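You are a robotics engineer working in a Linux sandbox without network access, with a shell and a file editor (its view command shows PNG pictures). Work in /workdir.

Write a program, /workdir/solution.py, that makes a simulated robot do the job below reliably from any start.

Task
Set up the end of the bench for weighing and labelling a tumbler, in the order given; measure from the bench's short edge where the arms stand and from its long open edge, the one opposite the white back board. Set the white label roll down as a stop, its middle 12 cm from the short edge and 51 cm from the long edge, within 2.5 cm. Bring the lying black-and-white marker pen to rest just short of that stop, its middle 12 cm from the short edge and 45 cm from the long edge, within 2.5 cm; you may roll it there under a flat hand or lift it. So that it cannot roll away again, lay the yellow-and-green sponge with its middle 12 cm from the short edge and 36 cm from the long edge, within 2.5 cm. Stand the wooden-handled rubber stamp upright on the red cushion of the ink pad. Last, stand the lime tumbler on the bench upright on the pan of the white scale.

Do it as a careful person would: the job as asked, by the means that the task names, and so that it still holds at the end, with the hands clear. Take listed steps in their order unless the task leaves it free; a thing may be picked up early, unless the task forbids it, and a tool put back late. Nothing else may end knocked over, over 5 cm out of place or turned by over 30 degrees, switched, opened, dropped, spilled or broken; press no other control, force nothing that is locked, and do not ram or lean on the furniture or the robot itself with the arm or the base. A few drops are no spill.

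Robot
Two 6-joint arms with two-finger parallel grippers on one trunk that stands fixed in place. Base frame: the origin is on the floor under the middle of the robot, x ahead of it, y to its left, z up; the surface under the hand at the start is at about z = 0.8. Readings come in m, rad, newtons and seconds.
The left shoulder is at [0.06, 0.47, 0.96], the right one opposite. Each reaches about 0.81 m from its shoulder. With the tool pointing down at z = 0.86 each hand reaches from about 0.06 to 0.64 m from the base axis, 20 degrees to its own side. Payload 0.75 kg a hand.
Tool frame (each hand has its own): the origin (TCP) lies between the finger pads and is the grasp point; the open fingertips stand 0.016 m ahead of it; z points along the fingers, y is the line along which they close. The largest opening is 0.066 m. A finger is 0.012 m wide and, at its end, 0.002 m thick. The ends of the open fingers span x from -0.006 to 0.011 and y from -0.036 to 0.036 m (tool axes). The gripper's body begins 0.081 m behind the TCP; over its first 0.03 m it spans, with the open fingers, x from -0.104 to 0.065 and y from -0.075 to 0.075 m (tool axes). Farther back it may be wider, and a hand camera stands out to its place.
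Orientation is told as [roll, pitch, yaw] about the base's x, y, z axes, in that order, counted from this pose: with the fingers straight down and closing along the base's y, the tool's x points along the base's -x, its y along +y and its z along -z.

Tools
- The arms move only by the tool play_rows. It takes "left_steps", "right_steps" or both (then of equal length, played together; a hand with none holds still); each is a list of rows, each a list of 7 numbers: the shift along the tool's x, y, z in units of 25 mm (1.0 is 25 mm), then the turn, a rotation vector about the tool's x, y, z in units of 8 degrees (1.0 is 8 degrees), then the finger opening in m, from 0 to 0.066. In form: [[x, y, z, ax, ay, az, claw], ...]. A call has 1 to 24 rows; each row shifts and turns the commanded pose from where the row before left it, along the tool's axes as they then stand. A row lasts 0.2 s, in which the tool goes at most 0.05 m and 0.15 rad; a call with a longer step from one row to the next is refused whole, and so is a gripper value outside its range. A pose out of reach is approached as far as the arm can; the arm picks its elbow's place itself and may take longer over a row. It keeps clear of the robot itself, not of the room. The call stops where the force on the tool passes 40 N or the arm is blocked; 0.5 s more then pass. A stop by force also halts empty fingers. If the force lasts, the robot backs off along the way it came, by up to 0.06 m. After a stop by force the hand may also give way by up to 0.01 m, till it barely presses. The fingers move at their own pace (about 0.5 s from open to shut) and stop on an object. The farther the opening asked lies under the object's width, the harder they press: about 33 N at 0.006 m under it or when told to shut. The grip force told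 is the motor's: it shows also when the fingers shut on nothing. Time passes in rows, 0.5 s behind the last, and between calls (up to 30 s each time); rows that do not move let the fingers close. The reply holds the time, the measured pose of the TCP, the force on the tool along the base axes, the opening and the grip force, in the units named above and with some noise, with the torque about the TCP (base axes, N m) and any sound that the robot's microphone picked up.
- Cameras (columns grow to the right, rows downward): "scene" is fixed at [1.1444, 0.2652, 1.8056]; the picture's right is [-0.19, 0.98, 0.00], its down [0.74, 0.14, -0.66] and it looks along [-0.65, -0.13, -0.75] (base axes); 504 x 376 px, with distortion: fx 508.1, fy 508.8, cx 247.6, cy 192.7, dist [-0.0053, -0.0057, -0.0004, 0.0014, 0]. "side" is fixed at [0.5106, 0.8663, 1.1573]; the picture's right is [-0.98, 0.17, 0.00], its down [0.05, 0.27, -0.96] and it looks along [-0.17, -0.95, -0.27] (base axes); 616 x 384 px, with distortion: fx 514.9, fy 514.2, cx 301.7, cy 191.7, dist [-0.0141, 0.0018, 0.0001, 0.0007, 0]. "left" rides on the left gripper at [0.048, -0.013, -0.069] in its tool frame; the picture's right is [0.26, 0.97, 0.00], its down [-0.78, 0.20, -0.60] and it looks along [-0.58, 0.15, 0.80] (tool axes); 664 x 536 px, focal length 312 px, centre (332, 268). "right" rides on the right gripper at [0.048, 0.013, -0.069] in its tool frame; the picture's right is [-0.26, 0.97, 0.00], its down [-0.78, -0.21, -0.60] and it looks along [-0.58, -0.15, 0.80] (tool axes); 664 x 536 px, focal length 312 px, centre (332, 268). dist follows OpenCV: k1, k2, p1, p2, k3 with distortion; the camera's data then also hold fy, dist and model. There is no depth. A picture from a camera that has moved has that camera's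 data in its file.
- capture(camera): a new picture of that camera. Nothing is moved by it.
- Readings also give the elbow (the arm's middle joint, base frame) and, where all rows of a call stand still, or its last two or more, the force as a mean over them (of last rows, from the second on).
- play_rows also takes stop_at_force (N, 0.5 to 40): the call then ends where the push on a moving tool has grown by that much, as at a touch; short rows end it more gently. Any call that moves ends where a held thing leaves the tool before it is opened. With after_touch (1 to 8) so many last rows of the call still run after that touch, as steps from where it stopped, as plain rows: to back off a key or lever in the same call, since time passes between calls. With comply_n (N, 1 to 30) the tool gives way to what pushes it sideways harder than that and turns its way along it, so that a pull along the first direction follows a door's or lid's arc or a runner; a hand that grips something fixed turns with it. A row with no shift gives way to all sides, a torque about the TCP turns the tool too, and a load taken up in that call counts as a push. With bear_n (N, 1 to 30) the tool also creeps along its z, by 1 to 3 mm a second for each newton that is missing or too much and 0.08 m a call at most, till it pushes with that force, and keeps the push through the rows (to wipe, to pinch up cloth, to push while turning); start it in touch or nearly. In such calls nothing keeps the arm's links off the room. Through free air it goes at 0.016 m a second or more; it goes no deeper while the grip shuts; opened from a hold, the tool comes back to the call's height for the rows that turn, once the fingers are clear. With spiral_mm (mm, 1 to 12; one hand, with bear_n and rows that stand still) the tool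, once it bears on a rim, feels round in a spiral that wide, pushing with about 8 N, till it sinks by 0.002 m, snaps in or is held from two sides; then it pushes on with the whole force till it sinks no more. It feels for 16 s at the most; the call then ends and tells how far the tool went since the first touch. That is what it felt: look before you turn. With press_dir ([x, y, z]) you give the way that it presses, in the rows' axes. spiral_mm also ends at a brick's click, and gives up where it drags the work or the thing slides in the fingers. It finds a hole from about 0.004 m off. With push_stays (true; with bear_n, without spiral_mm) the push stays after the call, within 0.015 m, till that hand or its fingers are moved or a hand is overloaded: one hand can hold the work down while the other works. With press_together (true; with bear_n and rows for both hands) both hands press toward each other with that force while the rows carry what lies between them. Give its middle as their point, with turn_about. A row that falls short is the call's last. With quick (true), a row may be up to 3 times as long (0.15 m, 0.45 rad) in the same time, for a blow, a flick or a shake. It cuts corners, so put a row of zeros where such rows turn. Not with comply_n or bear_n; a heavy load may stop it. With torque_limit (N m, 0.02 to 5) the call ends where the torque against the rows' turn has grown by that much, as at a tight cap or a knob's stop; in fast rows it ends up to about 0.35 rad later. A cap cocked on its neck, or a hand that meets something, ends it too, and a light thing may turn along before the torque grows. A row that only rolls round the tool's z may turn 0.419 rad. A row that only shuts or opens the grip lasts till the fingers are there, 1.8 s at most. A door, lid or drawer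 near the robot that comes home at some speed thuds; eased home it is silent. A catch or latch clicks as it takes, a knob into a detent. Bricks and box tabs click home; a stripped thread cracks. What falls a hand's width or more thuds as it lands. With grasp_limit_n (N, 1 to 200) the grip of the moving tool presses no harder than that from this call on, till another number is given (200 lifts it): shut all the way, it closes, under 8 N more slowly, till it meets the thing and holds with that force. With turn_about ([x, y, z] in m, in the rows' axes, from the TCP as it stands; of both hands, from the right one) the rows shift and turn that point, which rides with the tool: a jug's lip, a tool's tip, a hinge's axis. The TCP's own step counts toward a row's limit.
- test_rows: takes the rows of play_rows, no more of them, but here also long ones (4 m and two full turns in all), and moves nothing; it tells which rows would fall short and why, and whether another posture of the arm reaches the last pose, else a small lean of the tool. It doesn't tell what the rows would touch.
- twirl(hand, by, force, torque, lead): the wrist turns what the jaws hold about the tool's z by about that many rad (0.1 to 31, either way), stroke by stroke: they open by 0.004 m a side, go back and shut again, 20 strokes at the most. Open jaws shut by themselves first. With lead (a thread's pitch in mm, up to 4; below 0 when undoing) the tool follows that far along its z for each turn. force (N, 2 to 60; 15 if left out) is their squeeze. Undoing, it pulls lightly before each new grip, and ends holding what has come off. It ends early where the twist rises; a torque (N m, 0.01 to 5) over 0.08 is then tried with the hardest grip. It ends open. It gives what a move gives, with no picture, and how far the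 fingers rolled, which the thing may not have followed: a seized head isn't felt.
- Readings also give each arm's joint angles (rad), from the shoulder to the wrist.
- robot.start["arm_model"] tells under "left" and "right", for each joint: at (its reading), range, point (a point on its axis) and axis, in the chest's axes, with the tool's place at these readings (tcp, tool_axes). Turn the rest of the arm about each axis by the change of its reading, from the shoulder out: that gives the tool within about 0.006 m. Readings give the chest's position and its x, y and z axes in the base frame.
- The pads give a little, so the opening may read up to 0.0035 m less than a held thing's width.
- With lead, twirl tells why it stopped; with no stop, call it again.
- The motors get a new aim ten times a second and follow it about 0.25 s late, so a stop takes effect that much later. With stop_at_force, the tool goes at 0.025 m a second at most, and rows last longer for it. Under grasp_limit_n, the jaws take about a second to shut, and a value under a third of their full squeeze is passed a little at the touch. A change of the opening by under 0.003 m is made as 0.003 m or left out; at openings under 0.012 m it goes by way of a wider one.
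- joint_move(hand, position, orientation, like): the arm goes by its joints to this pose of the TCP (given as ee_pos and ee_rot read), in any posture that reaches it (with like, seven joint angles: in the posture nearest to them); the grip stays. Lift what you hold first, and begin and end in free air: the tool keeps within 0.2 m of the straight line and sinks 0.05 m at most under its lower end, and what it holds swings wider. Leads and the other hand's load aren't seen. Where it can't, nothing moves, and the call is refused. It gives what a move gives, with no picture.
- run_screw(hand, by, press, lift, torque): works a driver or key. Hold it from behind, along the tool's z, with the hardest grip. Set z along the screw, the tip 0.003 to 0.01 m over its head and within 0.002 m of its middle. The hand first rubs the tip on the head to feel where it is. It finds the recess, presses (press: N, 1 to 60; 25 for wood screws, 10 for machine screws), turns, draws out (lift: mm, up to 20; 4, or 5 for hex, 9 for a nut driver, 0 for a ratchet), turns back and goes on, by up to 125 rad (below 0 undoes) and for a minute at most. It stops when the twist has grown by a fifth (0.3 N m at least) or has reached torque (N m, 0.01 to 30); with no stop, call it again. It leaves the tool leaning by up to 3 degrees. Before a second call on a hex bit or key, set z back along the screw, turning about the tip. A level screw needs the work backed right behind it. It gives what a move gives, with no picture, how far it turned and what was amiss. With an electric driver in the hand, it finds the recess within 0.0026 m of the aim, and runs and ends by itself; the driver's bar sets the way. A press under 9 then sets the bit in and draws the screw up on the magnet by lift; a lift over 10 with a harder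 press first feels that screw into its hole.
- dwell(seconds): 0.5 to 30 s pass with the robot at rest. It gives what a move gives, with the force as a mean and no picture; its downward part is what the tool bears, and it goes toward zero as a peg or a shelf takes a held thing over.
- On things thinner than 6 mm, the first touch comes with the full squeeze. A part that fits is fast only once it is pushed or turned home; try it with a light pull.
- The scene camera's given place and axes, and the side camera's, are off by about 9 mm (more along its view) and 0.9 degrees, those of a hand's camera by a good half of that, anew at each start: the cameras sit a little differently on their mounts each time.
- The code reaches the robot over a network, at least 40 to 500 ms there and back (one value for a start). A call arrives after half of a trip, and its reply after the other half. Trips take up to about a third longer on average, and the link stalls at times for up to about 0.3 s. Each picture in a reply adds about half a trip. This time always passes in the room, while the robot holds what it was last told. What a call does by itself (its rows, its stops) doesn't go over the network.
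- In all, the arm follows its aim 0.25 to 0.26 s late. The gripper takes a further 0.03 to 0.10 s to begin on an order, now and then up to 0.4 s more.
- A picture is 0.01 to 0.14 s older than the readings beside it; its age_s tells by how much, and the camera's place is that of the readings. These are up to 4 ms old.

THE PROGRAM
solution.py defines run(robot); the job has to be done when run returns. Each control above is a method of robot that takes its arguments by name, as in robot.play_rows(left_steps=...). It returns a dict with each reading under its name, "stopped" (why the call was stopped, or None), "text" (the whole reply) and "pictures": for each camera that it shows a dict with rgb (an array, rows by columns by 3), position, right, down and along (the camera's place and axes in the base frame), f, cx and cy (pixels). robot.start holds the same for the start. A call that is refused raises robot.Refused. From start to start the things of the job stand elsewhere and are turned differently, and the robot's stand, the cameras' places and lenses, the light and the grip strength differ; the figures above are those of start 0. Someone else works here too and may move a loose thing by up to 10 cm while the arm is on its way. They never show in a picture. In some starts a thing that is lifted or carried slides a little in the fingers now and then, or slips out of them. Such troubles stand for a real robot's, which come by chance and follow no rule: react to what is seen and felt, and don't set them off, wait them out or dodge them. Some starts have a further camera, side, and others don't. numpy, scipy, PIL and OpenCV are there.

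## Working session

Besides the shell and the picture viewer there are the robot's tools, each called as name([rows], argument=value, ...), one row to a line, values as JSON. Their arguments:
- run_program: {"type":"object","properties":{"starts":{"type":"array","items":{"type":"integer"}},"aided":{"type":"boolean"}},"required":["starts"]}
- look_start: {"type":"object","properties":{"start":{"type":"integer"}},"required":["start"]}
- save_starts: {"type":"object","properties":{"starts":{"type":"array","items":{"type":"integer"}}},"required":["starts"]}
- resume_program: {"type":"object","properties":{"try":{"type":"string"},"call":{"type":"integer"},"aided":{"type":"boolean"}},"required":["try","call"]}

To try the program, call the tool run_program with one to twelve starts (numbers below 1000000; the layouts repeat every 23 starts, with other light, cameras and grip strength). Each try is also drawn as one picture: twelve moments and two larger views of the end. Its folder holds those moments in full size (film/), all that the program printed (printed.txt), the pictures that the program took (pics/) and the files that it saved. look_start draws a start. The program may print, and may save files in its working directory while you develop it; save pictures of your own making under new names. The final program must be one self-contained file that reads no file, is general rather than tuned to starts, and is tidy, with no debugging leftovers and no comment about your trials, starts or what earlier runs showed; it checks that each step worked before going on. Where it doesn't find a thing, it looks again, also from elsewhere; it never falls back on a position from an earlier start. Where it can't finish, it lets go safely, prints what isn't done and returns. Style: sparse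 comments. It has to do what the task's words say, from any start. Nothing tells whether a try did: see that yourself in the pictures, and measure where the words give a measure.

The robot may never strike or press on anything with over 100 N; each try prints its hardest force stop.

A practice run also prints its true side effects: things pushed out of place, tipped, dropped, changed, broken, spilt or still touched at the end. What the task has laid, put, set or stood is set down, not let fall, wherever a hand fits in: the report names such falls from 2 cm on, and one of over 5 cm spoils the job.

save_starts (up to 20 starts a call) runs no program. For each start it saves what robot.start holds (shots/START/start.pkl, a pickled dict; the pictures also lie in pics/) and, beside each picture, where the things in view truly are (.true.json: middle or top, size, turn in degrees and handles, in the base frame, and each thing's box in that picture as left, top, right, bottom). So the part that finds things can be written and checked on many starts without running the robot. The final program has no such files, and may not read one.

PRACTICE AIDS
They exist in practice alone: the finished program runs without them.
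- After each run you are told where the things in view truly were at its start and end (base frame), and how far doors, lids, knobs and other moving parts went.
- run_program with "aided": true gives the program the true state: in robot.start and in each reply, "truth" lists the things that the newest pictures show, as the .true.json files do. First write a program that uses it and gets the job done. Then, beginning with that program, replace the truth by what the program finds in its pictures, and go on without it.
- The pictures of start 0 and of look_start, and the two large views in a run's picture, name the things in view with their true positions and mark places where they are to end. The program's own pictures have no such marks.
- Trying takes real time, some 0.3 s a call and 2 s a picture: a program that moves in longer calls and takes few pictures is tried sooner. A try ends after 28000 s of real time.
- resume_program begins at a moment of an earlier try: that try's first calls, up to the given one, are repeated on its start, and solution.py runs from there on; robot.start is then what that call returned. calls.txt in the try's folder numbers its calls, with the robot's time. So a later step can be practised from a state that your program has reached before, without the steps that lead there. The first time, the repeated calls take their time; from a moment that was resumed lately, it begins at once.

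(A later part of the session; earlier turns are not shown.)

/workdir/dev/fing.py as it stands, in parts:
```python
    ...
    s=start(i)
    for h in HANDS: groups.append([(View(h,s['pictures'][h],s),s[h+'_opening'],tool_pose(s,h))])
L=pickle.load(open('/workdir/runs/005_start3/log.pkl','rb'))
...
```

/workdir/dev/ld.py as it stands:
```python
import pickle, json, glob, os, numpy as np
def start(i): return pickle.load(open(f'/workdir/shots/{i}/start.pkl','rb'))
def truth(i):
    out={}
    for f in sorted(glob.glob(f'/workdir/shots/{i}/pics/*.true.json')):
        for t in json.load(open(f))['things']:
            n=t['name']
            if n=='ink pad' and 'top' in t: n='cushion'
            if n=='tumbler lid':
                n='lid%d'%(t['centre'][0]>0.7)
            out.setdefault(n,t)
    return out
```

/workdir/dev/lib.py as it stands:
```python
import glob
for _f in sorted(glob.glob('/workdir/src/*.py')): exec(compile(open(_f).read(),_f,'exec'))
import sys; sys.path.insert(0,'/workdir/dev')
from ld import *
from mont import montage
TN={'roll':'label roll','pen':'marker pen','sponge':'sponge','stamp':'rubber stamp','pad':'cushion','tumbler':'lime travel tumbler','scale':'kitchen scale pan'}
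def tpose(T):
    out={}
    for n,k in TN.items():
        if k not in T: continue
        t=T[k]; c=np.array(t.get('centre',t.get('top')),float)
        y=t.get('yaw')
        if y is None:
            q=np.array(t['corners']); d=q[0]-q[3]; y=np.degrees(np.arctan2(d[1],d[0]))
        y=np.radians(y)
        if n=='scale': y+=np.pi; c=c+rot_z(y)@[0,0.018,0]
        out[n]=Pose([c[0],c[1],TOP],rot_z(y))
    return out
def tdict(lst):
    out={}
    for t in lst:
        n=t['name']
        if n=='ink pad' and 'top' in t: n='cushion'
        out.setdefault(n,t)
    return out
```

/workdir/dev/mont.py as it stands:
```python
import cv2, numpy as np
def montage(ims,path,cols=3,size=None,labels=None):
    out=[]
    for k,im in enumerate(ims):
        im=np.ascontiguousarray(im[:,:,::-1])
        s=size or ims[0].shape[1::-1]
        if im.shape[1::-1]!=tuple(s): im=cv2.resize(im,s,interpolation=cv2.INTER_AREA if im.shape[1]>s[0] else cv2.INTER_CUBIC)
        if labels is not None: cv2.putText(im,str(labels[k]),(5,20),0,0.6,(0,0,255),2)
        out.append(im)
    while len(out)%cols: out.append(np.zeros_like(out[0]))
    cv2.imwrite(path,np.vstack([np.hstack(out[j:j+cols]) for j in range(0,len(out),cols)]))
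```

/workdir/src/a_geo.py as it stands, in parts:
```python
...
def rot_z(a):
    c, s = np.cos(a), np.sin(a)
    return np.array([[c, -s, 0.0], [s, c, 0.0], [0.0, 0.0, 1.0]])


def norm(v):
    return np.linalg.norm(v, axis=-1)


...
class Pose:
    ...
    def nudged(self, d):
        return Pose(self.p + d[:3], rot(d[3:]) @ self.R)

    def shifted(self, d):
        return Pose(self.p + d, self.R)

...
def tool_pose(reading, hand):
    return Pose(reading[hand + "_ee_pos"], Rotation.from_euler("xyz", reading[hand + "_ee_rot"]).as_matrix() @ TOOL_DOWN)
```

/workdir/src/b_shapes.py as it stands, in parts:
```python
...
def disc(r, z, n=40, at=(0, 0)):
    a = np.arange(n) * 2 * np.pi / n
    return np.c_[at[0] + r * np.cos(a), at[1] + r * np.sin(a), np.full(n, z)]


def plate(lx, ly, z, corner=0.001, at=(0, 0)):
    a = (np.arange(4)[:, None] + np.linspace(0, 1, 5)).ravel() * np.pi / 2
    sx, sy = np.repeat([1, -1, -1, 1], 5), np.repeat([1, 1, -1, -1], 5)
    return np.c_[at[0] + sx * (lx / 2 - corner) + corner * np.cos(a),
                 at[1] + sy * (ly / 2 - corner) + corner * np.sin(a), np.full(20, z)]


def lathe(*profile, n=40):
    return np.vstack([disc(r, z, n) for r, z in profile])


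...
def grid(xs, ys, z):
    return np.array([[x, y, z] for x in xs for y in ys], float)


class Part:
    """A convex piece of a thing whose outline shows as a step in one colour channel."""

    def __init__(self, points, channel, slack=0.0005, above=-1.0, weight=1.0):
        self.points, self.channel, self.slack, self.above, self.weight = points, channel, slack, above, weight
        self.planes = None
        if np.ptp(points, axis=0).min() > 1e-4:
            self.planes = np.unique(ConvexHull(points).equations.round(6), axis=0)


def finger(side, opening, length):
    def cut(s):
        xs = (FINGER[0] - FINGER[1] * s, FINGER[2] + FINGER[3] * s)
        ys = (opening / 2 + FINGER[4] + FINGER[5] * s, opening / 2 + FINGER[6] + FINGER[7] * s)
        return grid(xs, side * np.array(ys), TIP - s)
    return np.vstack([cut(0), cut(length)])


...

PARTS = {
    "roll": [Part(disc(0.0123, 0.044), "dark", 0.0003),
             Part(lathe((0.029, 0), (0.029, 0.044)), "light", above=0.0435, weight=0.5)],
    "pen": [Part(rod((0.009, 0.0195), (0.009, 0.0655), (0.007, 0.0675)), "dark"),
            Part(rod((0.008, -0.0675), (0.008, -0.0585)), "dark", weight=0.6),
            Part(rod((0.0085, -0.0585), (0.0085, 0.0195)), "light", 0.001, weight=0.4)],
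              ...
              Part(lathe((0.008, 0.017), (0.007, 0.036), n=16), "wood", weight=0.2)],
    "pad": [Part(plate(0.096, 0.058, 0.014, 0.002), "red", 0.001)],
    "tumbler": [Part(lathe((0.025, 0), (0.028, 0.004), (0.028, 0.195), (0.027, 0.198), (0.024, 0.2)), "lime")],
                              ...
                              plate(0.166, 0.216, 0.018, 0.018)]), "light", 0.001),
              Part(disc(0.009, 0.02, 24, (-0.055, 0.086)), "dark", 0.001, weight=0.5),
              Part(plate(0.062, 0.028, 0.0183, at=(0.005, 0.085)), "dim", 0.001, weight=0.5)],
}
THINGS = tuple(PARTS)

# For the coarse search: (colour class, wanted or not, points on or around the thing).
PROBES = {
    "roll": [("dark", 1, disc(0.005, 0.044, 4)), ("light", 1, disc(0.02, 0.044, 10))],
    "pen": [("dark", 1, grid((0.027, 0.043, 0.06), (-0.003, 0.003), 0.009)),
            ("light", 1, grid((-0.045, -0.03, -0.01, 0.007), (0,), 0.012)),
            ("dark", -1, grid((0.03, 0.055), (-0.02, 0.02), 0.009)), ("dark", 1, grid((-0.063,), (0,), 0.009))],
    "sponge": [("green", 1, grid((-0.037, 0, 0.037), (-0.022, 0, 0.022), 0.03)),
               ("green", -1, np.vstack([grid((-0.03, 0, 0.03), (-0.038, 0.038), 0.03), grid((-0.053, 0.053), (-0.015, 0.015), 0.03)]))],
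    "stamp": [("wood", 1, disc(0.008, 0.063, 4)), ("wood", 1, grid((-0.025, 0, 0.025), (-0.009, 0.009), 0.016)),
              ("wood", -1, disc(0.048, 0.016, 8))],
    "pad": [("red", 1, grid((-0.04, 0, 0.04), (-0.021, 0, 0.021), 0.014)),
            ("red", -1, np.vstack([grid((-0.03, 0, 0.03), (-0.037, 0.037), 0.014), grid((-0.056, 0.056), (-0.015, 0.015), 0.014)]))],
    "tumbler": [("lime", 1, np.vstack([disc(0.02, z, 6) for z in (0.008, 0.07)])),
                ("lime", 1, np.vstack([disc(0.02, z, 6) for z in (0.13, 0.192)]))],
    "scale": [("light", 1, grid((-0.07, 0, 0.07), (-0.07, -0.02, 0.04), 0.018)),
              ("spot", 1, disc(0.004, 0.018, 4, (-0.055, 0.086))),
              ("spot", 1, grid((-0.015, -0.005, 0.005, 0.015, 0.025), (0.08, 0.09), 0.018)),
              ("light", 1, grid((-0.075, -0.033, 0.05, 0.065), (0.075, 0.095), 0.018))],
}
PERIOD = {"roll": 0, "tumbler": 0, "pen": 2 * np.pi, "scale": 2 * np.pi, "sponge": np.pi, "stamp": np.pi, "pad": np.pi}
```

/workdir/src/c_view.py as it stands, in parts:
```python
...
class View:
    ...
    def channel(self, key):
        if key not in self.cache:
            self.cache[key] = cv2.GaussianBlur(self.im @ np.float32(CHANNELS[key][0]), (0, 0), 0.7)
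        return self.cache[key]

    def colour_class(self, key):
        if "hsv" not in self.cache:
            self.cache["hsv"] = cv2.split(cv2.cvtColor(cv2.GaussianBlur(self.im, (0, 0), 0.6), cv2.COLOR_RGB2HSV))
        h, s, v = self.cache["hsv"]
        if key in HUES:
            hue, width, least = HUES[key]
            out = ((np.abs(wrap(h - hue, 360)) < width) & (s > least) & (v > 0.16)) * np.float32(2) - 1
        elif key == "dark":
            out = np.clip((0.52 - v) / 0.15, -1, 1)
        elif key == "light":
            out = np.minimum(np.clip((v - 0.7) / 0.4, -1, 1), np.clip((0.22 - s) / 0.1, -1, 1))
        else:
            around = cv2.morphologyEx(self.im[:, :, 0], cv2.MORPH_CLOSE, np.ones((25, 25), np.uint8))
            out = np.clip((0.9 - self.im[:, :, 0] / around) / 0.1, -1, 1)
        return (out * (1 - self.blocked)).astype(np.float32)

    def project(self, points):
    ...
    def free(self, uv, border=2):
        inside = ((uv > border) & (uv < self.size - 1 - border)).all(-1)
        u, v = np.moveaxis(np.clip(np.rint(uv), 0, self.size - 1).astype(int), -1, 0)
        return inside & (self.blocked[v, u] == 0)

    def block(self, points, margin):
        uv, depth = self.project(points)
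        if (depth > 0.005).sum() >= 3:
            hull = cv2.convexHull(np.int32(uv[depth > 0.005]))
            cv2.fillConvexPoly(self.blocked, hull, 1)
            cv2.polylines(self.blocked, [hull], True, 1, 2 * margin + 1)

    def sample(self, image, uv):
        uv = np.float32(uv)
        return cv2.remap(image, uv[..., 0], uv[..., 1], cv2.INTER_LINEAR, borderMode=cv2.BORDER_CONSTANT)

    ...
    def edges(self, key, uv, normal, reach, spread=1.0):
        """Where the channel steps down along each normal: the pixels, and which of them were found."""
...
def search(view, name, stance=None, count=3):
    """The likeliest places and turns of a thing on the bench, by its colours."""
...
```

View /workdir/dev/a.png

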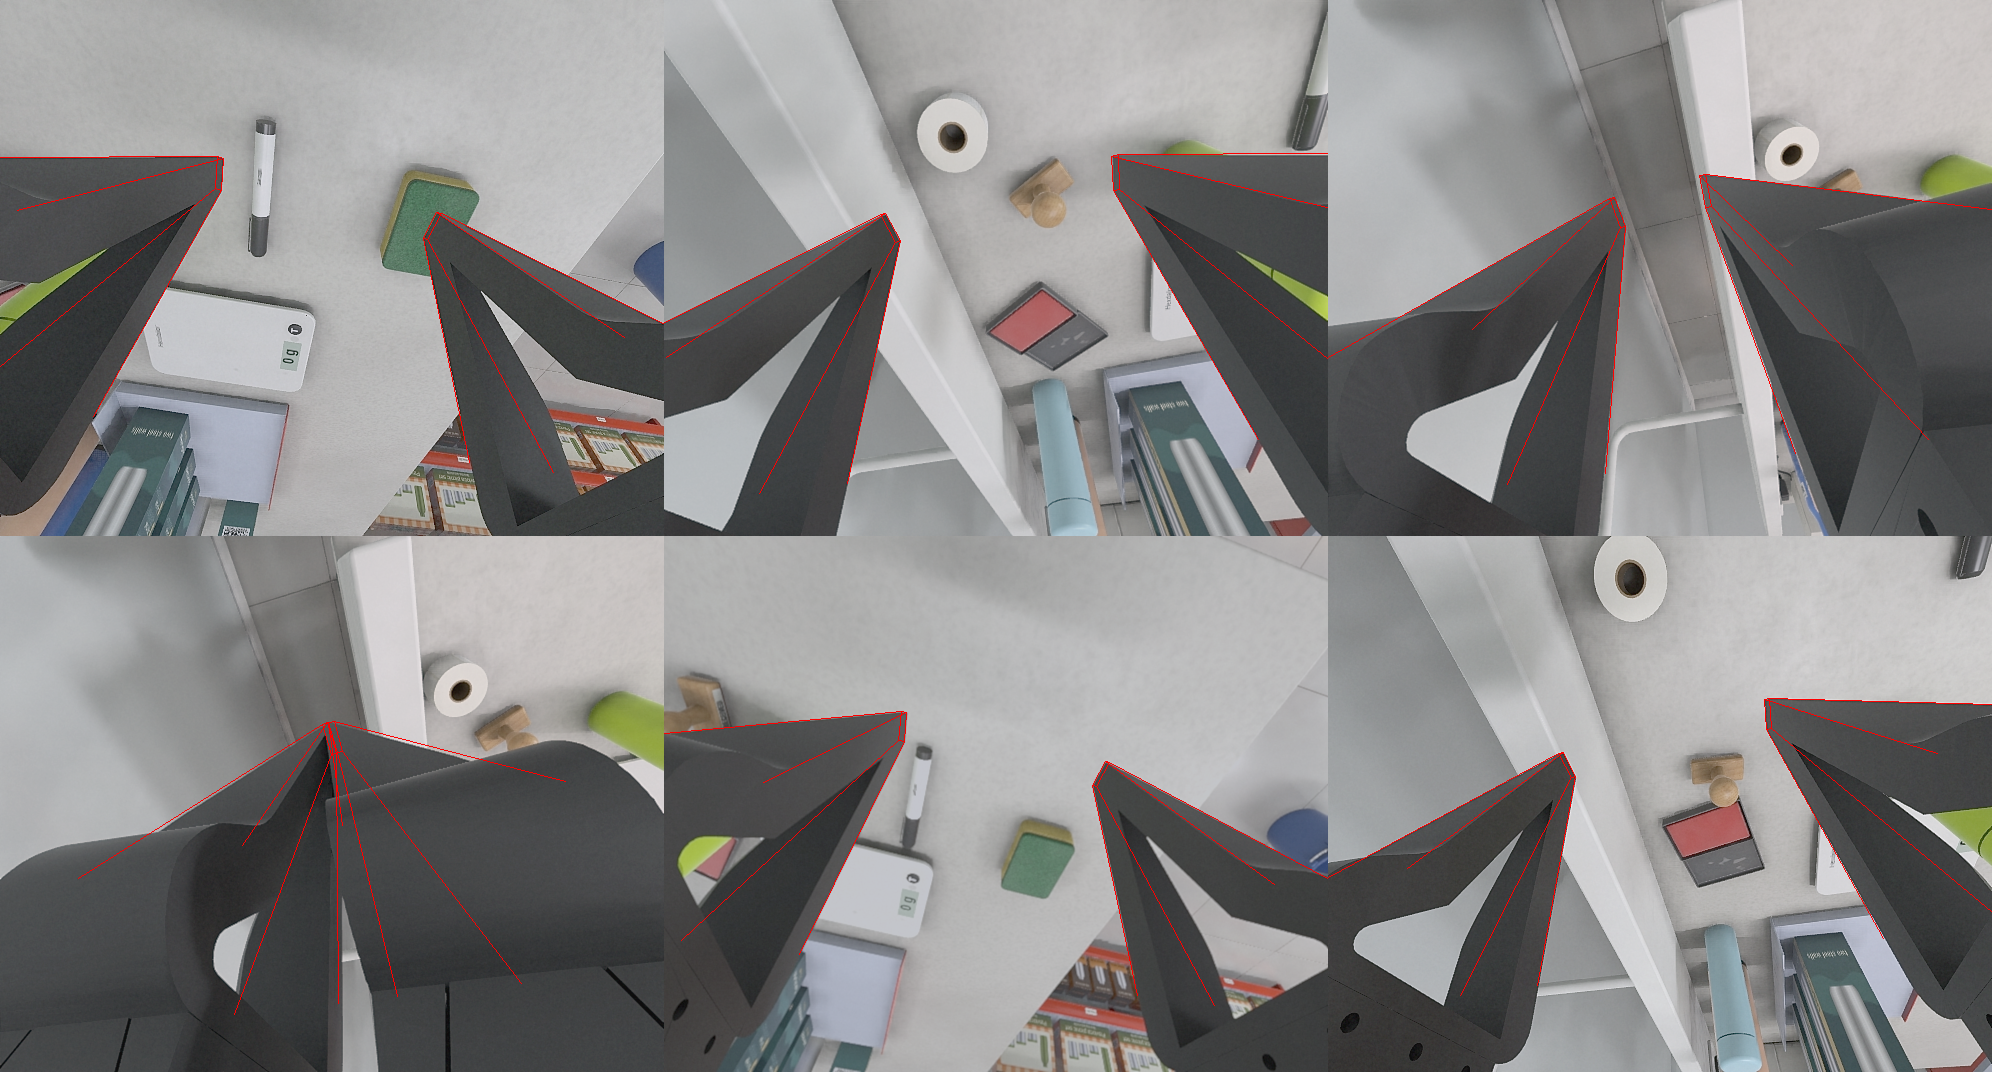

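```bash
cd /workdir; python3 - <<'E'
import re
s=open('src/b_shapes.py').read()
a=s.index('def finger('); b=s.index('PARTS = {')
s=s[:a]+'''def finger_cut(side, opening, back):
    """Corners of a finger's cross-section, so far back from its tip."""
    xs = (-0.0015 - 0.348 * back, 0.0085 + 0.205 * back)
    ys = np.array([0.0001 + 0.093 * back, 0.0018 + 0.424 * back]) + opening / 2
    return grid(xs, side * ys, TIP - back)


TIP = 0.0165
BOARD_FROM_EDGE = 0.73

'''+s[b:]
s=s.replace('plate(0.096, 0.058, 0.014, 0.002)','plate(0.102, 0.064, 0.014, 0.002)')
s=s.replace('plate(0.062, 0.028, 0.0183, at=(0.005, 0.085))','plate(0.06, 0.024, 0.0183, at=(0, 0.086))').replace('disc(0.009, 0.02, 24','disc(0.0095, 0.02, 24')
a=s.index('# For the coarse'); b=s.index('PERIOD =')
s=s[:a]+'''# For the coarse search: (colour class, wanted or not, points on or around the thing).
PROBES = {
    "roll": [("dark", 1, disc(0.005, 0.044, 4)), ("light", 1, disc(0.02, 0.044, 10))],
    "pen": [("dark", 1, grid((0.027, 0.043, 0.06), (-0.003, 0.003), 0.009)),
            ("light", 1, grid((-0.045, -0.03, -0.01, 0.007), (0,), 0.012)),
            ("dark", -1, np.vstack([grid((0.03, 0.055), (-0.021, 0.021), 0.009), [[0.08, 0, 0.009]]]))],
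    "sponge": [("green", 1, grid((-0.037, 0, 0.037), (-0.022, 0, 0.022), 0.03)), ("green", -1, rim(0.106, 0.076, 0.03))],
    "stamp": [("wood", 1, disc(0.008, 0.063, 4)), ("wood", 1, grid((-0.025, 0, 0.025), (-0.009, 0.009), 0.016)),
              ("wood", -1, disc(0.048, 0.016, 8))],
    "pad": [("red", 1, grid((-0.042, 0, 0.042), (-0.023, 0, 0.023), 0.014)), ("red", -1, rim(0.13, 0.092, 0.014))],
    "tumbler": [("lime", 1, lathe((0.02, 0.008), (0.02, 0.07), n=6)), ("lime", 1, lathe((0.02, 0.13), (0.02, 0.192), n=6))],
    "scale": [("lcd", 1, grid((-0.025, -0.02, 0, 0.02, 0.025), (0.079, 0.093), 0.018)),
              ("light", 1, grid((-0.07, 0, 0.07), (-0.07, -0.02, 0.04), 0.018)),
              ("light", -1, disc(0.005, 0.018, 4, (-0.055, 0.086))),
              ("lcd", -1, rim(0.076, 0.04, 0.018) + [0, 0.086, 0])],
}
'''+s[b:]
s=s.replace('''class Part:''','''def rim(lx, ly, z):
    return np.vstack([grid((-0.3 * lx, 0, 0.3 * lx), (-ly / 2, ly / 2), z), grid((-lx / 2, lx / 2), (-0.2 * ly, 0.2 * ly), z)])


class Part:''')
open('src/b_shapes.py','w').write(s)
s=open('src/c_view.py').read()
a=s.index('            around = cv2.morph'); b=s.index('        return (out * (1 - self.blocked))')
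s=s[:a]+'''            green = self.channel("green") / (v + 0.05)
            out = np.clip((green - 0.05) / 0.03, -1, np.where((v > 0.4) & (s < 0.3), 1, -1))
'''+s[b:]
s=s.replace('''        return (out * (1 - self.blocked)).astype(np.float32)''','''        if key != "lime":
            out = out * (self.colour_class("lime") <= 0)
        return (out * (1 - self.blocked)).astype(np.float32)''')
s=s.replace('''    def colour_class(self, key):
        if "hsv"''','''    def colour_class(self, key):
        if (key,) not in self.cache:
            self.cache[key,] = self.classify(key)
        return self.cache[key,]

    def classify(self, key):
        if "hsv"''')
a=s.index('    def block(self'); b=s.index('    def sample(')
s=s[:a]+'''    def block(self, uv, margin):
        hull = cv2.convexHull(np.int32(uv))
        cv2.fillConvexPoly(self.blocked, hull, 1)
        cv2.polylines(self.blocked, [hull], True, 1, 2 * margin + 1)

'''+s[b:]
open('src/c_view.py','w').write(s)
E
cat > src/d_world.py <<'E'
# ---------------------------------------------------------------- estimation

class Marks:
    """Outline points of one body (in its own frame) and the pixels at which they were found."""

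    def __init__(self, body, points, normal, pixels, sigma, weight):
        self.body, self.points, self.normal, self.pixels = body, points, normal, pixels
        self.sigma, self.weight = sigma, weight


def spread(xy, z, tilt, turn):
    return np.diag(np.square([xy, xy, z, tilt, tilt, turn]))


class Estimate:
    """Poses of several bodies with their joint uncertainty (shift and turn of each, in the base frame)."""

    def __init__(self, names):
        self.slot = {name: slice(6 * k, 6 * k + 6) for k, name in enumerate(names)}
        self.pose = {}
        self.cov = np.zeros((6 * len(names),) * 2)

    def reset(self, name, pose, cov):
        s = self.slot[name]
        self.cov[s, :] = self.cov[:, s] = 0
        self.cov[s, s] = cov
        self.pose[name] = pose

    def loosen(self, name, cov):
        self.cov[self.slot[name], self.slot[name]] += cov

    def aim(self, view):
        pass

    def placed(self, view, body):
        return self.pose[body]

    def camera_terms(self, view, body, points, pull, J):
        pass

    def rows(self, view, marks):
        pose = self.placed(view, marks.body)
        points = pose(marks.points)
        miss = ((view.project(points)[0] - marks.pixels) * marks.normal).sum(1)
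        pull = view.pull(points, marks.normal)
        J = np.zeros((len(points), len(self.cov)))
        J[:, self.slot[marks.body]] = np.c_[pull, np.cross(points - pose.p, pull)]
        self.camera_terms(view, marks.body, points, pull, J)
        return miss, J

    def fit(self, view, measure, rounds):
        """Robust Gauss-Newton update; measure(k) gives the marks for round k. Returns how far the prior was strained."""
        prior, d = dict(self.pose), np.zeros(len(self.cov))
        gain, strain = np.eye(len(d)), 0.0
        for k in range(rounds):
            self.aim(view)
            marks, width = measure(k)
            marks = [m for m in marks if len(m.points)]
            if not marks:
                break
            for _ in range(3):
                parts = [self.rows(view, m) for m in marks]
                miss, J = np.concatenate([p[0] for p in parts]), np.vstack([p[1] for p in parts])
                sigma = np.concatenate([m.sigma for m in marks])
                w = np.concatenate([np.full(len(m.points), m.weight) for m in marks])
                w = w / sigma ** 2 / (1 + (miss / (width * sigma)) ** 2) ** 2
                info, push = (J.T * w) @ J, (J.T * w) @ (J @ d - miss)
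                gain = np.linalg.inv(np.eye(len(d)) + self.cov @ info)
                d = gain @ self.cov @ push
                strain = d @ (push - info @ d)
                self.pose = {name: pose.nudged(d[self.slot[name]]) for name, pose in prior.items()}
                self.aim(view)
        self.cov = gain @ self.cov
        self.cov = (self.cov + self.cov.T) / 2
        return strain


def crossing(part, pose, eye, points, margin):
    """Where the rays from the eye through the points enter a part (1 is at the point); inf where they miss it."""
    local = pose.inv()
    eye = local(eye)
    gap = margin - part.planes[:, :3] @ eye - part.planes[:, 3]
    rate = (local(points) - eye) @ part.planes[:, :3].T
    t = gap / np.where(np.abs(rate) < 1e-9, 1e-9, rate)
    enter, leave = np.where(rate < 0, t, 0).max(1), np.where(rate >= 0, t, np.inf).min(1)
    return np.where(enter < leave, enter, np.inf)


def trace(view, name, pose, others, reach_px, reach_m):
    """Looks for a thing's outline near a pose. Returns its marks, the share of the visible outline that fits, and
    the share of the whole outline that is visible."""
    marks, fitting, visible, whole = [], 0.0, 0.0, 0.0
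    for part in PARTS[name]:
        points, normal = view.outline(pose(part.points))
        whole += part.weight
        local = pose.inv()(points)
        keep = local[:, 2] > part.above
        count = max(keep.sum(), 1)
        uv, depth = view.project(points)
        keep &= view.free(uv) & view.free(uv + 3 * normal)
        if not keep.any():
            continue
        for other in PARTS[name]:
            if other is not part and other.planes is not None:
                same = other.channel == part.channel
                enter = crossing(other, pose, view.cam.p, points, 0.0008 if same else -0.0005)
                keep &= enter > (1e6 if same else 1 - 0.0015 / depth)
        for other, other_pose in others.items():
            if other != name and other != "scale":
                for piece in PARTS[other]:
                    if piece.planes is not None:
                        keep &= crossing(piece, other_pose, view.cam.p, points, 0.003) > 1
        if not keep.any():
            continue
        local, normal, uv, scale = local[keep], normal[keep], uv[keep], view.f[0] / depth[keep]
        pixels, found = view.edges(part.channel, uv, normal, np.minimum(reach_px + reach_m * scale, 30))
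        sigma = np.hypot(0.45, part.slack * scale)
        visible += part.weight * keep.sum() / count
        fitting += part.weight * (found & (norm(pixels - uv) < 1.8 * sigma + 0.3)).sum() / count
        marks.append(Marks(name, local[found], normal[found], pixels[found], sigma[found], part.weight * min(1, 10 / count)))
    return marks, fitting / max(visible, 1e-6), visible / whole


class Sighting:
    """One thing fitted by itself to one picture, with room for the camera's error."""

    def __init__(self, view, name, pose, others, slack):
        ray = pose.p - view.cam.p
        cov = spread(0.012, 0.004, slack, rad(12))
        cov[:3, :3] += np.outer(ray, ray) * slack ** 2
        own = Estimate([name])
        own.reset(name, pose, cov)
        stages = ((3, 0.007, 6), (2.5, 0.003, 3), (2, 0.0012, 2))
        self.strain = own.fit(view, lambda k: (trace(view, name, own.pose[name], others, *stages[k][:2])[0], stages[k][2]), 3)
        self.name, self.pose = name, own.pose[name]
        self.marks, self.support, self.shown = trace(view, name, self.pose, others, 2, 0.0012)
        self.colour = self.colour_match(view)
        self.quality = self.support * min(1, 0.45 + self.shown) + 0.4 * self.colour - 0.02 * self.strain

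    def colour_match(self, view):
        scores = []
        for key, sign, points in PROBES[self.name]:
            uv = view.project(self.pose(points))[0]
            values = view.sample(view.colour_class(key), uv[None])[0]
            if np.count_nonzero(values) > 0.3 * len(values):
                scores.append(sign * values.sum() / np.count_nonzero(values))
        return min(scores) if scores else -1.0

    @property
    def sound(self):
        return self.support > 0.55 and self.shown > 0.25 and self.colour > -0.15 and self.strain < 16

    def anchor(self, view):
        middle = np.vstack([m.points for m in self.marks]).mean(0)
        uv, depth = view.project(self.pose(middle))
        sigma = np.full(2, np.hypot(1.5, 0.002 * view.f[0] / depth))
        return Marks(self.name, np.array([middle] * 2), np.eye(2), np.array([uv] * 2), sigma, 1.0)


class World(Estimate):
    """The things, the bench's corner, the errors of the fixed cameras and of the hands, and the hand cameras' mounts."""

    def __init__(self, start):
        super().__init__(THINGS + ("bench", "scene", "side") + HANDS + tuple(h + " mount" for h in HANDS))
        self.mount, self.calibrated, self.posture = {}, set(), {}
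        self.lost, self.held = set(), None
        for name in ("scene", "side"):
            self.reset(name, Pose(), spread(0.009, 0.009, rad(0.8), rad(0.8)))
        for hand in HANDS:
            self.reset(hand, Pose(), spread(0.006, 0.006, rad(3.5), rad(3.5)))

    def tool(self, hand, read):
        return Pose(read.p + self.pose[hand].p, self.pose[hand].R @ read.R)

    def aim(self, view):
        if view.name in HANDS:
            view.tool = self.tool(view.name, view.given * self.mount[view.name].inv())
            view.cam = view.tool * self.pose[view.name + " mount"]
        else:
            error = self.pose[view.name]
            view.cam = Pose(view.given.p + error.p, error.R @ view.given.R)

    def placed(self, view, body):
        return view.tool if body in HANDS else self.pose[body]

    def camera_terms(self, view, body, points, pull, J):
        swing = np.cross(points - view.cam.p, pull)
        if view.name in HANDS:
            J[:, self.slot[view.name]] -= np.c_[pull, np.cross(points - view.tool.p, pull)]
            J[:, self.slot[view.name + " mount"]] = -np.c_[pull @ view.tool.R, swing @ view.tool.R]
        else:
            J[:, self.slot[view.name]] = -np.c_[pull, swing]

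    def known(self):
        return {n: self.pose[n] for n in THINGS if n in self.pose and n not in self.lost and n != self.held}

    def calibrate(self, view):
        """Finds where the hand's camera sits from the outline of its open fingers."""
        hand, name = view.name, view.name + " mount"
        opening = view.reading[hand + "_opening"]
        fingers = [np.vstack([finger_cut(side, opening, back) for back in (0, 0.04)]) for side in (-1, 1)]
        blocked, view.blocked = view.blocked, np.zeros_like(view.blocked)

        def outline():
            points, normal = (np.vstack(part) for part in zip(*(view.outline(view.tool(f)) for f in fingers)))
            local = view.tool.inv()(points)
            near = local[:, 2] > TIP - 0.035
            return local[near], normal[near]

        def measure(k):
            local, normal = outline()
            reach = np.full(len(local), (9.0, 4.0, 2.5)[k])
            pixels, found = view.edges("dark", view.project(view.tool(local))[0], normal, reach)
            return [Marks(hand, local[found], normal[found], pixels[found], np.full(found.sum(), 0.5), 0.3)], (8, 3, 1.5)[k]

        self.reset(name, self.mount[hand], np.zeros((6, 6)))
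        self.aim(view)
        local, normal = outline()
        steps = np.arange(-0.02, 0.0201, 0.002)
        shifts = np.array(np.meshgrid(steps, steps, steps)).reshape(3, -1).T
        uv = view.project(view.tool(local[None] - shifts[:, None]))[0]
        dark = cv2.GaussianBlur(np.clip((0.55 - view.im[:, :, 1]) / 0.15, -1, 1), (0, 0), 2)
        contrast = (view.sample(dark, uv - 5 * normal) - view.sample(dark, uv + 5 * normal)).mean(1)
        self.reset(name, self.mount[hand].shifted(shifts[contrast.argmax()]), spread(0.005, 0.005, 0.006, 0.006))
        self.fit(view, measure, 3)
        marks = measure(2)[0][0]
        if (np.abs(self.rows(view, marks)[0]) < 1).sum() > 0.65 * len(local):
            self.calibrated.add(hand)
        view.blocked = blocked

    def follow(self, hand, reading):
        """A hand's error wanders as its posture changes."""
        joints = np.array(reading[hand + "_joint angles"])
        change = norm(joints - self.posture.get(hand, joints))
        self.posture[hand] = joints
        shift, turn = min(0.0015 + 0.006 * change, 0.006), min(rad(0.8 + 3 * change), rad(3))
        self.loosen(hand, spread(shift, shift, turn, turn))

    def mask_robot(self, view):
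        for hand in HANDS:
            read = tool_pose(view.reading, hand)
            opening = view.reading[hand + "_opening"]
            if hand == view.name:
                for side in (-1, 1):
                    tip, back = (view.project(view.tool(finger_cut(side, opening, s)))[0] for s in (0, 0.04))
                    view.block(np.vstack([tip, tip + 10 * (back - tip)]), 4)
                continue
            wrist, elbow = read([0, 0, -0.2]), np.array(view.reading[hand + "_elbow"])
            cube = np.vstack([grid((-1, 1), (-1, 1), z) for z in (-1, 1)]) * 0.036
            bodies = [np.vstack([a + cube, b + cube]) for a, b in ((shoulder(hand), elbow), (elbow, wrist), (wrist, read([0, 0, -0.1])))]
            bodies.append(read(np.vstack([grid((-0.104, 0.065), (-0.075, 0.075), z) for z in (-0.081, -0.14)])))
            bodies += [read(np.vstack([finger_cut(side, opening, s) for s in (0, 0.097)])) for side in (-1, 1)]
            for body in bodies:
                uv, depth = view.project(body)
                if (depth > 0.02).all():
                    view.block(uv, 4)

    def sight(self, view, name, slack):
        others = self.known()
        if name in others:
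            tracked = Sighting(view, name, others[name], others, slack)
            if tracked.sound and tracked.support > 0.8 and tracked.shown > 0.5:
                return tracked
        found = [Sighting(view, name, pose, others, slack) for _, pose in search(view, name)]
        found += [tracked] if name in others else []
        found = [s for s in found if s.sound]
        return max(found, key=lambda s: s.quality) if found else None

    def agreeing(self, view, sightings):
        """Those sightings that fit the things' known places under one camera pose."""
        sightings = list(sightings)
        while sightings:
            anchors = [s.anchor(view) for s in sightings]
            parts = [self.rows(view, a) for a in anchors]
            miss, J = np.concatenate([p[0] for p in parts]), np.vstack([p[1] for p in parts])
            info = np.linalg.inv(J @ self.cov @ J.T + np.diag(np.concatenate([a.sigma for a in anchors]) ** 2))
            odd = (info @ miss).reshape(-1, 2)
            odd = [o @ np.linalg.solve(info[2 * k:2 * k + 2, 2 * k:2 * k + 2], o) for k, o in enumerate(odd)]
            if max(odd) < 18:
                break
            sightings.pop(int(np.argmax(odd)))
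        return sightings

    def bench_marks(self, view, reach):
        marks = []
        along = np.arange(0.015, 0.7, 0.015)
        lines = ((np.c_[0 * along, -along, 0 * along], [-1, 0, 0]), (np.c_[along, 0 * along, 0 * along], [0, 1, 0]))
        for local, out in lines if "bench" in self.pose else ():
            bench = self.pose["bench"]
            points = bench(local)
            uv, depth = view.project(points)
            normal = view.project(bench(local + 0.002 * np.cross(UP, out)))[0] - uv
            normal = normal[:, ::-1] * [1, -1] / norm(normal).clip(1e-9)[:, None]
            keep = view.free(uv, 8) & (depth > 0.03)
            for name, pose in self.known().items():
                for part in PARTS[name]:
                    if part.planes is not None:
                        keep &= crossing(part, pose, view.cam.p, points, 0.006) > 1
            if keep.sum() < 4 or (view.cam.p - bench.p) @ bench.R @ out > 0.02:
                continue
            scale = view.f[0] / depth[keep]
            pixels, found = view.edges("any", uv[keep], normal[keep], 1.5 + reach * scale, 4)
            marks.append(Marks("bench", local[keep][found], normal[keep][found], pixels[found],
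                               np.hypot(0.6, 0.001 * scale[found]), min(1, 6 / keep.sum())))
        return marks

    def observe(self, view):
        """Updates everything from one picture and returns the things that it shows."""
        hand = view.name if view.name in HANDS else None
        if hand:
            self.mount.setdefault(hand, tool_pose(view.reading, hand).inv() * view.given)
            self.follow(hand, view.reading)
            if hand not in self.calibrated:
                self.calibrate(view)
        self.aim(view)
        self.mask_robot(view)
        slack = 0.07 if hand else 0.025
        seen = {n: s for n in THINGS if n != self.held for s in [self.sight(view, n, slack)] if s}
        stayed = self.agreeing(view, (s for n, s in seen.items() if n in self.known()))
        trial = self.cov.copy(), dict(self.pose)
        self.fit(view, lambda k: ([m for s in stayed for m in s.marks], (60, 8)[k]), 2)
        shown = {s.name for s in stayed}
        fresh = {}
        for name in THINGS:
            if name in shown or name == self.held:
                continue
            if name in self.known():
                again = Sighting(view, name, self.pose[name], self.known(), 0.02)
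                if again.sound and norm(again.pose.p - self.pose[name].p) < 0.012:
                    stayed.append(again)
                    continue
                if trace(view, name, self.pose[name], self.known(), 2, 0.001)[2] < 0.7 and not (name in seen and seen[name].quality > 1.1):
                    continue
            if name in seen:
                fresh[name] = seen[name]
        cam = view.cam
        self.cov, self.pose = trial
        self.aim(view)
        for name, s in fresh.items():
            moved = cam * view.cam.inv() * s.pose
            middle = PARTS[name][0].points.mean(0)
            ray = moved(middle) - cam.p
            p = cam.p + ray * (TOP + middle[2] - cam.p[2]) / ray[2] - rot_z(moved.yaw) @ middle
            self.reset(name, Pose(p, rot_z(moved.yaw)), spread(0.1, 0.0003, 0.003, 0.5))
            self.lost.discard(name)
        used = stayed + list(fresh.values())

        def measure(k):
            if k < 2:
                return [m for s in used for m in s.marks], (60, 6)[k]
            marks = [m for s in used for m in trace(view, s.name, self.pose[s.name], self.known(), 2, 0.0012)[0]]
            return marks + self.bench_marks(view, (0.008, 0.003)[k - 2]), (3, 2)[k - 2]

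        self.fit(view, measure, 4)
        view.fresh = set(fresh)
        return {s.name for s in used}


def shoulder(hand):
    return np.array([0.06, 0.47 if hand == "left" else -0.47, 0.96])


E
cat >> dev/lib.py <<'E'
def overlay(v,W,zoom=1):
    im=np.uint8(np.clip(v.im*150,0,255)); im=cv2.resize(im,None,fx=zoom,fy=zoom,interpolation=cv2.INTER_CUBIC)
    for n,pose in W.known().items():
        for part in PARTS[n]:
            p,_=v.outline(pose(part.points),step=3,most=200)
            if len(p):
                for u in v.project(p)[0]:
                    x,y=np.int32(np.rint((u+0.5)*zoom-0.5))
                    if 0<=x<im.shape[1] and 0<=y<im.shape[0]: im[y,x]=(255,0,255)
    if 'bench' in W.pose:
        a=np.arange(0,0.75,0.005)
        for l in (np.c_[0*a,-a,0*a],np.c_[a,0*a,0*a],np.c_[a,0*a-BOARD_FROM_EDGE,0*a]):
            for u in v.project(W.pose['bench'](l))[0]:
                x,y=np.int32(np.rint((u+0.5)*zoom-0.5))
                if 0<=x<im.shape[1] and 0<=y<im.shape[0]: im[y,x]=(0,0,255)
    return im
E
cat > dev/t3.py <<'E'
exec(open('/workdir/dev/lib.py').read())
import time
for i in range(int(sys.argv[1]),int(sys.argv[2])):
    s=start(i); T=tpose(truth(i)); t0=time.time()
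    W=World(s); out=[]
    for cam in ['scene','side','left','right']:
        v=View(cam,s['pictures'][cam],s); seen=W.observe(v)
        out.append(''.join((n[:2].upper() if n in v.fresh else n[:2]) for n in THINGS if n in seen))
    print(i,' '.join('%-14s'%o for o in out),' '.join(n[:2]+':'+('%d,%d'%tuple(1000*(W.pose[n].p-T[n].p)[:2]) if n in W.pose else '--') for n in THINGS),len(W.calibrated),'%.1fs'%(time.time()-t0))
E
export OMP_NUM_THREADS=1 OPENBLAS_NUM_THREADS=1; python3 dev/t3.py 0 20 > /tmp/a & python3 dev/t3.py 20 40 >/tmp/b; wait; cat /tmp/a /tmp/b
```

```text
0 ROPESPSTPATU   ropesppatu     ropesptu       ropatu         ro:-3,3 pe:-4,5 sp:-3,4 st:-1,4 pa:-1,4 tu:-3,4 sc:-- 2 1.4s
1 ROPESPSTPATU   ropesppatu     spstSC         ropestpatu     ro:0,0 pe:0,2 sp:0,2 st:0,0 pa:1,0 tu:0,0 sc:0,6 2 1.4s
2 ROSPSTPATU     rostpatu       PEsp           rostpa         ro:-1,-4 pe:7,0 sp:-1,1 st:0,-2 pa:1,-1 tu:-1,0 sc:-- 2 1.3s
3 ROPESPSTPATUSC ropespstpatu   pespPAsc       ropestPA       ro:0,0 pe:2,3 sp:4,3 st:3,2 pa:6,3 tu:2,2 sc:3,1 2 1.5s
4 ROPESPSTPATUSC ropespstpatu   pespsc         rostpatu       ro:-5,-3 pe:-3,0 sp:-2,0 st:-4,-3 pa:-4,-3 tu:-3,-1 sc:-3,-3 2 1.3s
5 ROPESPSTPATUSC ropespstpatusc pesptusc       ropestpatu     ro:3,4 pe:3,6 sp:2,7 st:4,6 pa:5,6 tu:3,6 sc:3,7 2 1.1s
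6 ROPESPSTPATU   ropestpatu     pespSC         stpatu         ro:-1,-5 pe:-1,-1 sp:-1,0 st:0,-4 pa:1,-3 tu:-1,-3 sc:0,-3 2 1.5s
7 ROPESPSTPATUSC peSPstpatu     peSPPAsc       rostPA         ro:2,-5 pe:2,-2 sp:0,-5 st:4,-4 pa:7,-6 tu:3,-3 sc:3,-2 2 1.3s
8 ROPESPSTPATU   ropesppatu     pesptuSC       rostpa         ro:-2,-4 pe:-1,-1 sp:0,-3 st:-1,-3 pa:0,-2 tu:0,-2 sc:0,-2 2 1.4s
9 ROPESPSTPATUSC pestpatu       sptusc         ROpespstpatusc ro:2,-2 pe:3,0 sp:3,0 st:2,-1 pa:3,-3 tu:3,-1 sc:3,-2 2 1.5s
10 ROPESPSTPATUSC pestpatu                      ropestpa       ro:0,-6 pe:-1,-3 sp:-1,-3 st:0,-4 pa:1,-5 tu:-1,-5 sc:0,-4 2 1.2s
11 ROPESPSTPATUSC ropespstpatu   pePAsc         ropestPAtu     ro:-2,-4 pe:-2,-1 sp:-1,-1 st:-1,-2 pa:0,-4 tu:-1,-2 sc:-1,-3 2 1.5s
12 ROPESPSTPATU   ropespstpatu   pesptuSC       ropestpa       ro:0,-5 pe:0,-2 sp:0,-1 st:0,-2 pa:0,-4 tu:0,-2 sc:1,-2 2 1.3s
13 ROPESPSTPATUSC pespstpatu     peSPSC         rostpatu       ro:-1,0 pe:0,3 sp:2,-2 st:0,0 pa:1,0 tu:0,1 sc:0,-2 2 1.3s
14 ROPESPSTPATUSC rostpatu       ropespSC       ropestpa       ro:-4,4 pe:-5,4 sp:-2,4 st:-6,3 pa:-4,5 tu:-3,4 sc:-9,3 2 1.3s
15 ROPESPSTPATUSC pestpatu       pespstsc       ropatu         ro:2,-14 pe:0,-10 sp:1,-10 st:1,-11 pa:2,-11 tu:1,-11 sc:0,-10 2 1.6s
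16 ROPESPSTPATU   ropesppatu     pesp           ropestpa       ro:0,-3 pe:0,-1 sp:-1,-2 st:0,-3 pa:0,-3 tu:1,-3 sc:-- 2 1.3s
17 ROPESPSTPATU   ropespstpatu   pespSC         ropestpa       ro:2,-4 pe:0,-2 sp:0,-2 st:2,-3 pa:3,-2 tu:1,-2 sc:1,-1 2 1.2s
18 ROPESPSTPATU   ropespstpatu   pespSC         ropespstpa     ro:4,-1 pe:3,3 sp:3,2 st:4,0 pa:6,0 tu:4,0 sc:6,5 2 1.6s
19 ROPESPSTPATUSC ropespstpatusc pespPAsc       ropestPAtu     ro:-2,-1 pe:-1,0 sp:-1,0 st:-1,-1 pa:0,-2 tu:-1,0 sc:-1,-1 2 1.4s
20 ROPESPSTPATUSC ropespstpatu   pespsc         ropestpasc     ro:-5,-2 pe:-4,0 sp:-1,1 st:-4,-2 pa:-3,-2 tu:-3,0 sc:-2,-1 2 1.5s
21 ROPESPSTPATU   ropespstpatu   pespSC         ropestpatu     ro:0,-5 pe:0,0 sp:-1,1 st:1,-3 pa:3,-3 tu:0,-1 sc:0,0 2 1.4s
22 ROPESPSTPATU   ropatu         PESPTU         stpa           ro:-1,-12 pe:-13,7 sp:-13,4 st:0,-10 pa:3,-7 tu:-21,8 sc:-- 2 1.4s
23 ROPESPSTPATU   ropespstpatuSC ropesptusc     ropa           ro:3,1 pe:4,2 sp:5,1 st:5,0 pa:5,0 tu:4,0 sc:4,-1 2 1.5s
24 ROPESPSTPATUSC ropespstpatusc pespsc         ropestpatu     ro:0,-4 pe:2,-1 sp:3,0 st:1,-2 pa:1,-5 tu:1,-3 sc:2,-3 2 1.3s
25 ROPESPSTPATU   ropespstpatu   pesp           ropestpa       ro:-5,-1 pe:-3,0 sp:-2,-1 st:-3,-1 pa:-3,-1 tu:-3,-1 sc:-- 2 1.4s
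26 ROPESPSTPATUSC pespstpatu     pesptusc       rostpatu       ro:3,1 pe:2,3 sp:1,2 st:3,2 pa:3,3 tu:2,2 sc:2,2 2 1.4s
27 ROPESPSTPATU   ropespstpatu   pespSC         rostpatu       ro:-2,2 pe:0,5 sp:1,3 st:-1,2 pa:0,2 tu:0,3 sc:-1,1 2 1.3s
28 SPSTPATU       ROspstpatu     spSC           roPEstpa       ro:0,-3 pe:-3,-3 sp:0,-1 st:0,-1 pa:36,-9 tu:1,-2 sc:1,0 2 1.2s
29 PESPSTPATU     ROpesptu       pespPASC       ropestPAtu     ro:1,0 pe:0,1 sp:1,2 st:1,0 pa:2,0 tu:1,0 sc:1,-2 2 1.3s
30 PESPSTPATUSC   pestpatu       pespsc         ROpespstpatu   ro:-1,-4 pe:-3,-2 sp:-3,-2 st:-1,-3 pa:0,-1 tu:-1,-2 sc:-3,-3 2 1.5s
31 ROPESPSTPATU   peSPstpatu     peSPSC         ropestpatu     ro:0,-5 pe:0,-2 sp:0,-5 st:1,-5 pa:2,-5 tu:0,-4 sc:1,-3 2 1.4s
32 ROPESPPATU     ropespSTpatu   pesptuSC       ropespstpa     ro:0,-8 pe:0,-6 sp:0,-9 st:0,-6 pa:0,-6 tu:0,-6 sc:-4,-9 2 1.4s
33 ROPESPSTPATUSC pespstpatu     pespsc         ropestpatu     ro:0,-4 pe:-1,-1 sp:-1,0 st:0,-3 pa:0,-1 tu:0,-2 sc:0,-1 2 1.2s
34 ROSPPATU       ROPEpatu       pespSTSC       ROpepatu       ro:-2,-6 pe:-1,-6 sp:0,-10 st:260,575 pa:-3,-10 tu:-1,-8 sc:0,-9 2 1.3s
35 ROSPPATU       PEspSTpatu     ROpetu         ROpestpa       ro:2,-1 pe:0,0 sp:0,-3 st:1,0 pa:2,0 tu:0,0 sc:-- 2 1.5s
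36 ROPESPSTPATUSC ropesppatu     SPSC           ropestpatu     ro:0,-2 pe:-1,0 sp:3,-15 st:0,0 pa:1,0 tu:0,0 sc:-7,-17 2 1.5s
37 ROPESPSTPATU   ropespstpatu   ropespPASC     ropestPAtu     ro:-1,1 pe:-1,2 sp:-1,0 st:-1,0 pa:1,1 tu:-1,1 sc:0,0 2 1.6s
38 ROPESPSTPATU   ropespstpatu   pesptuSC       rostpatu       ro:1,-2 pe:0,0 sp:-1,0 st:1,-1 pa:2,0 tu:0,-1 sc:2,0 2 1.3s
39 ROPESPSTPATU   ropesppatu     ropesptu       rostpa         ro:0,-2 pe:-1,0 sp:0,-2 st:1,-8 pa:-1,-1 tu:0,-1 sc:-- 2 1.6s
```

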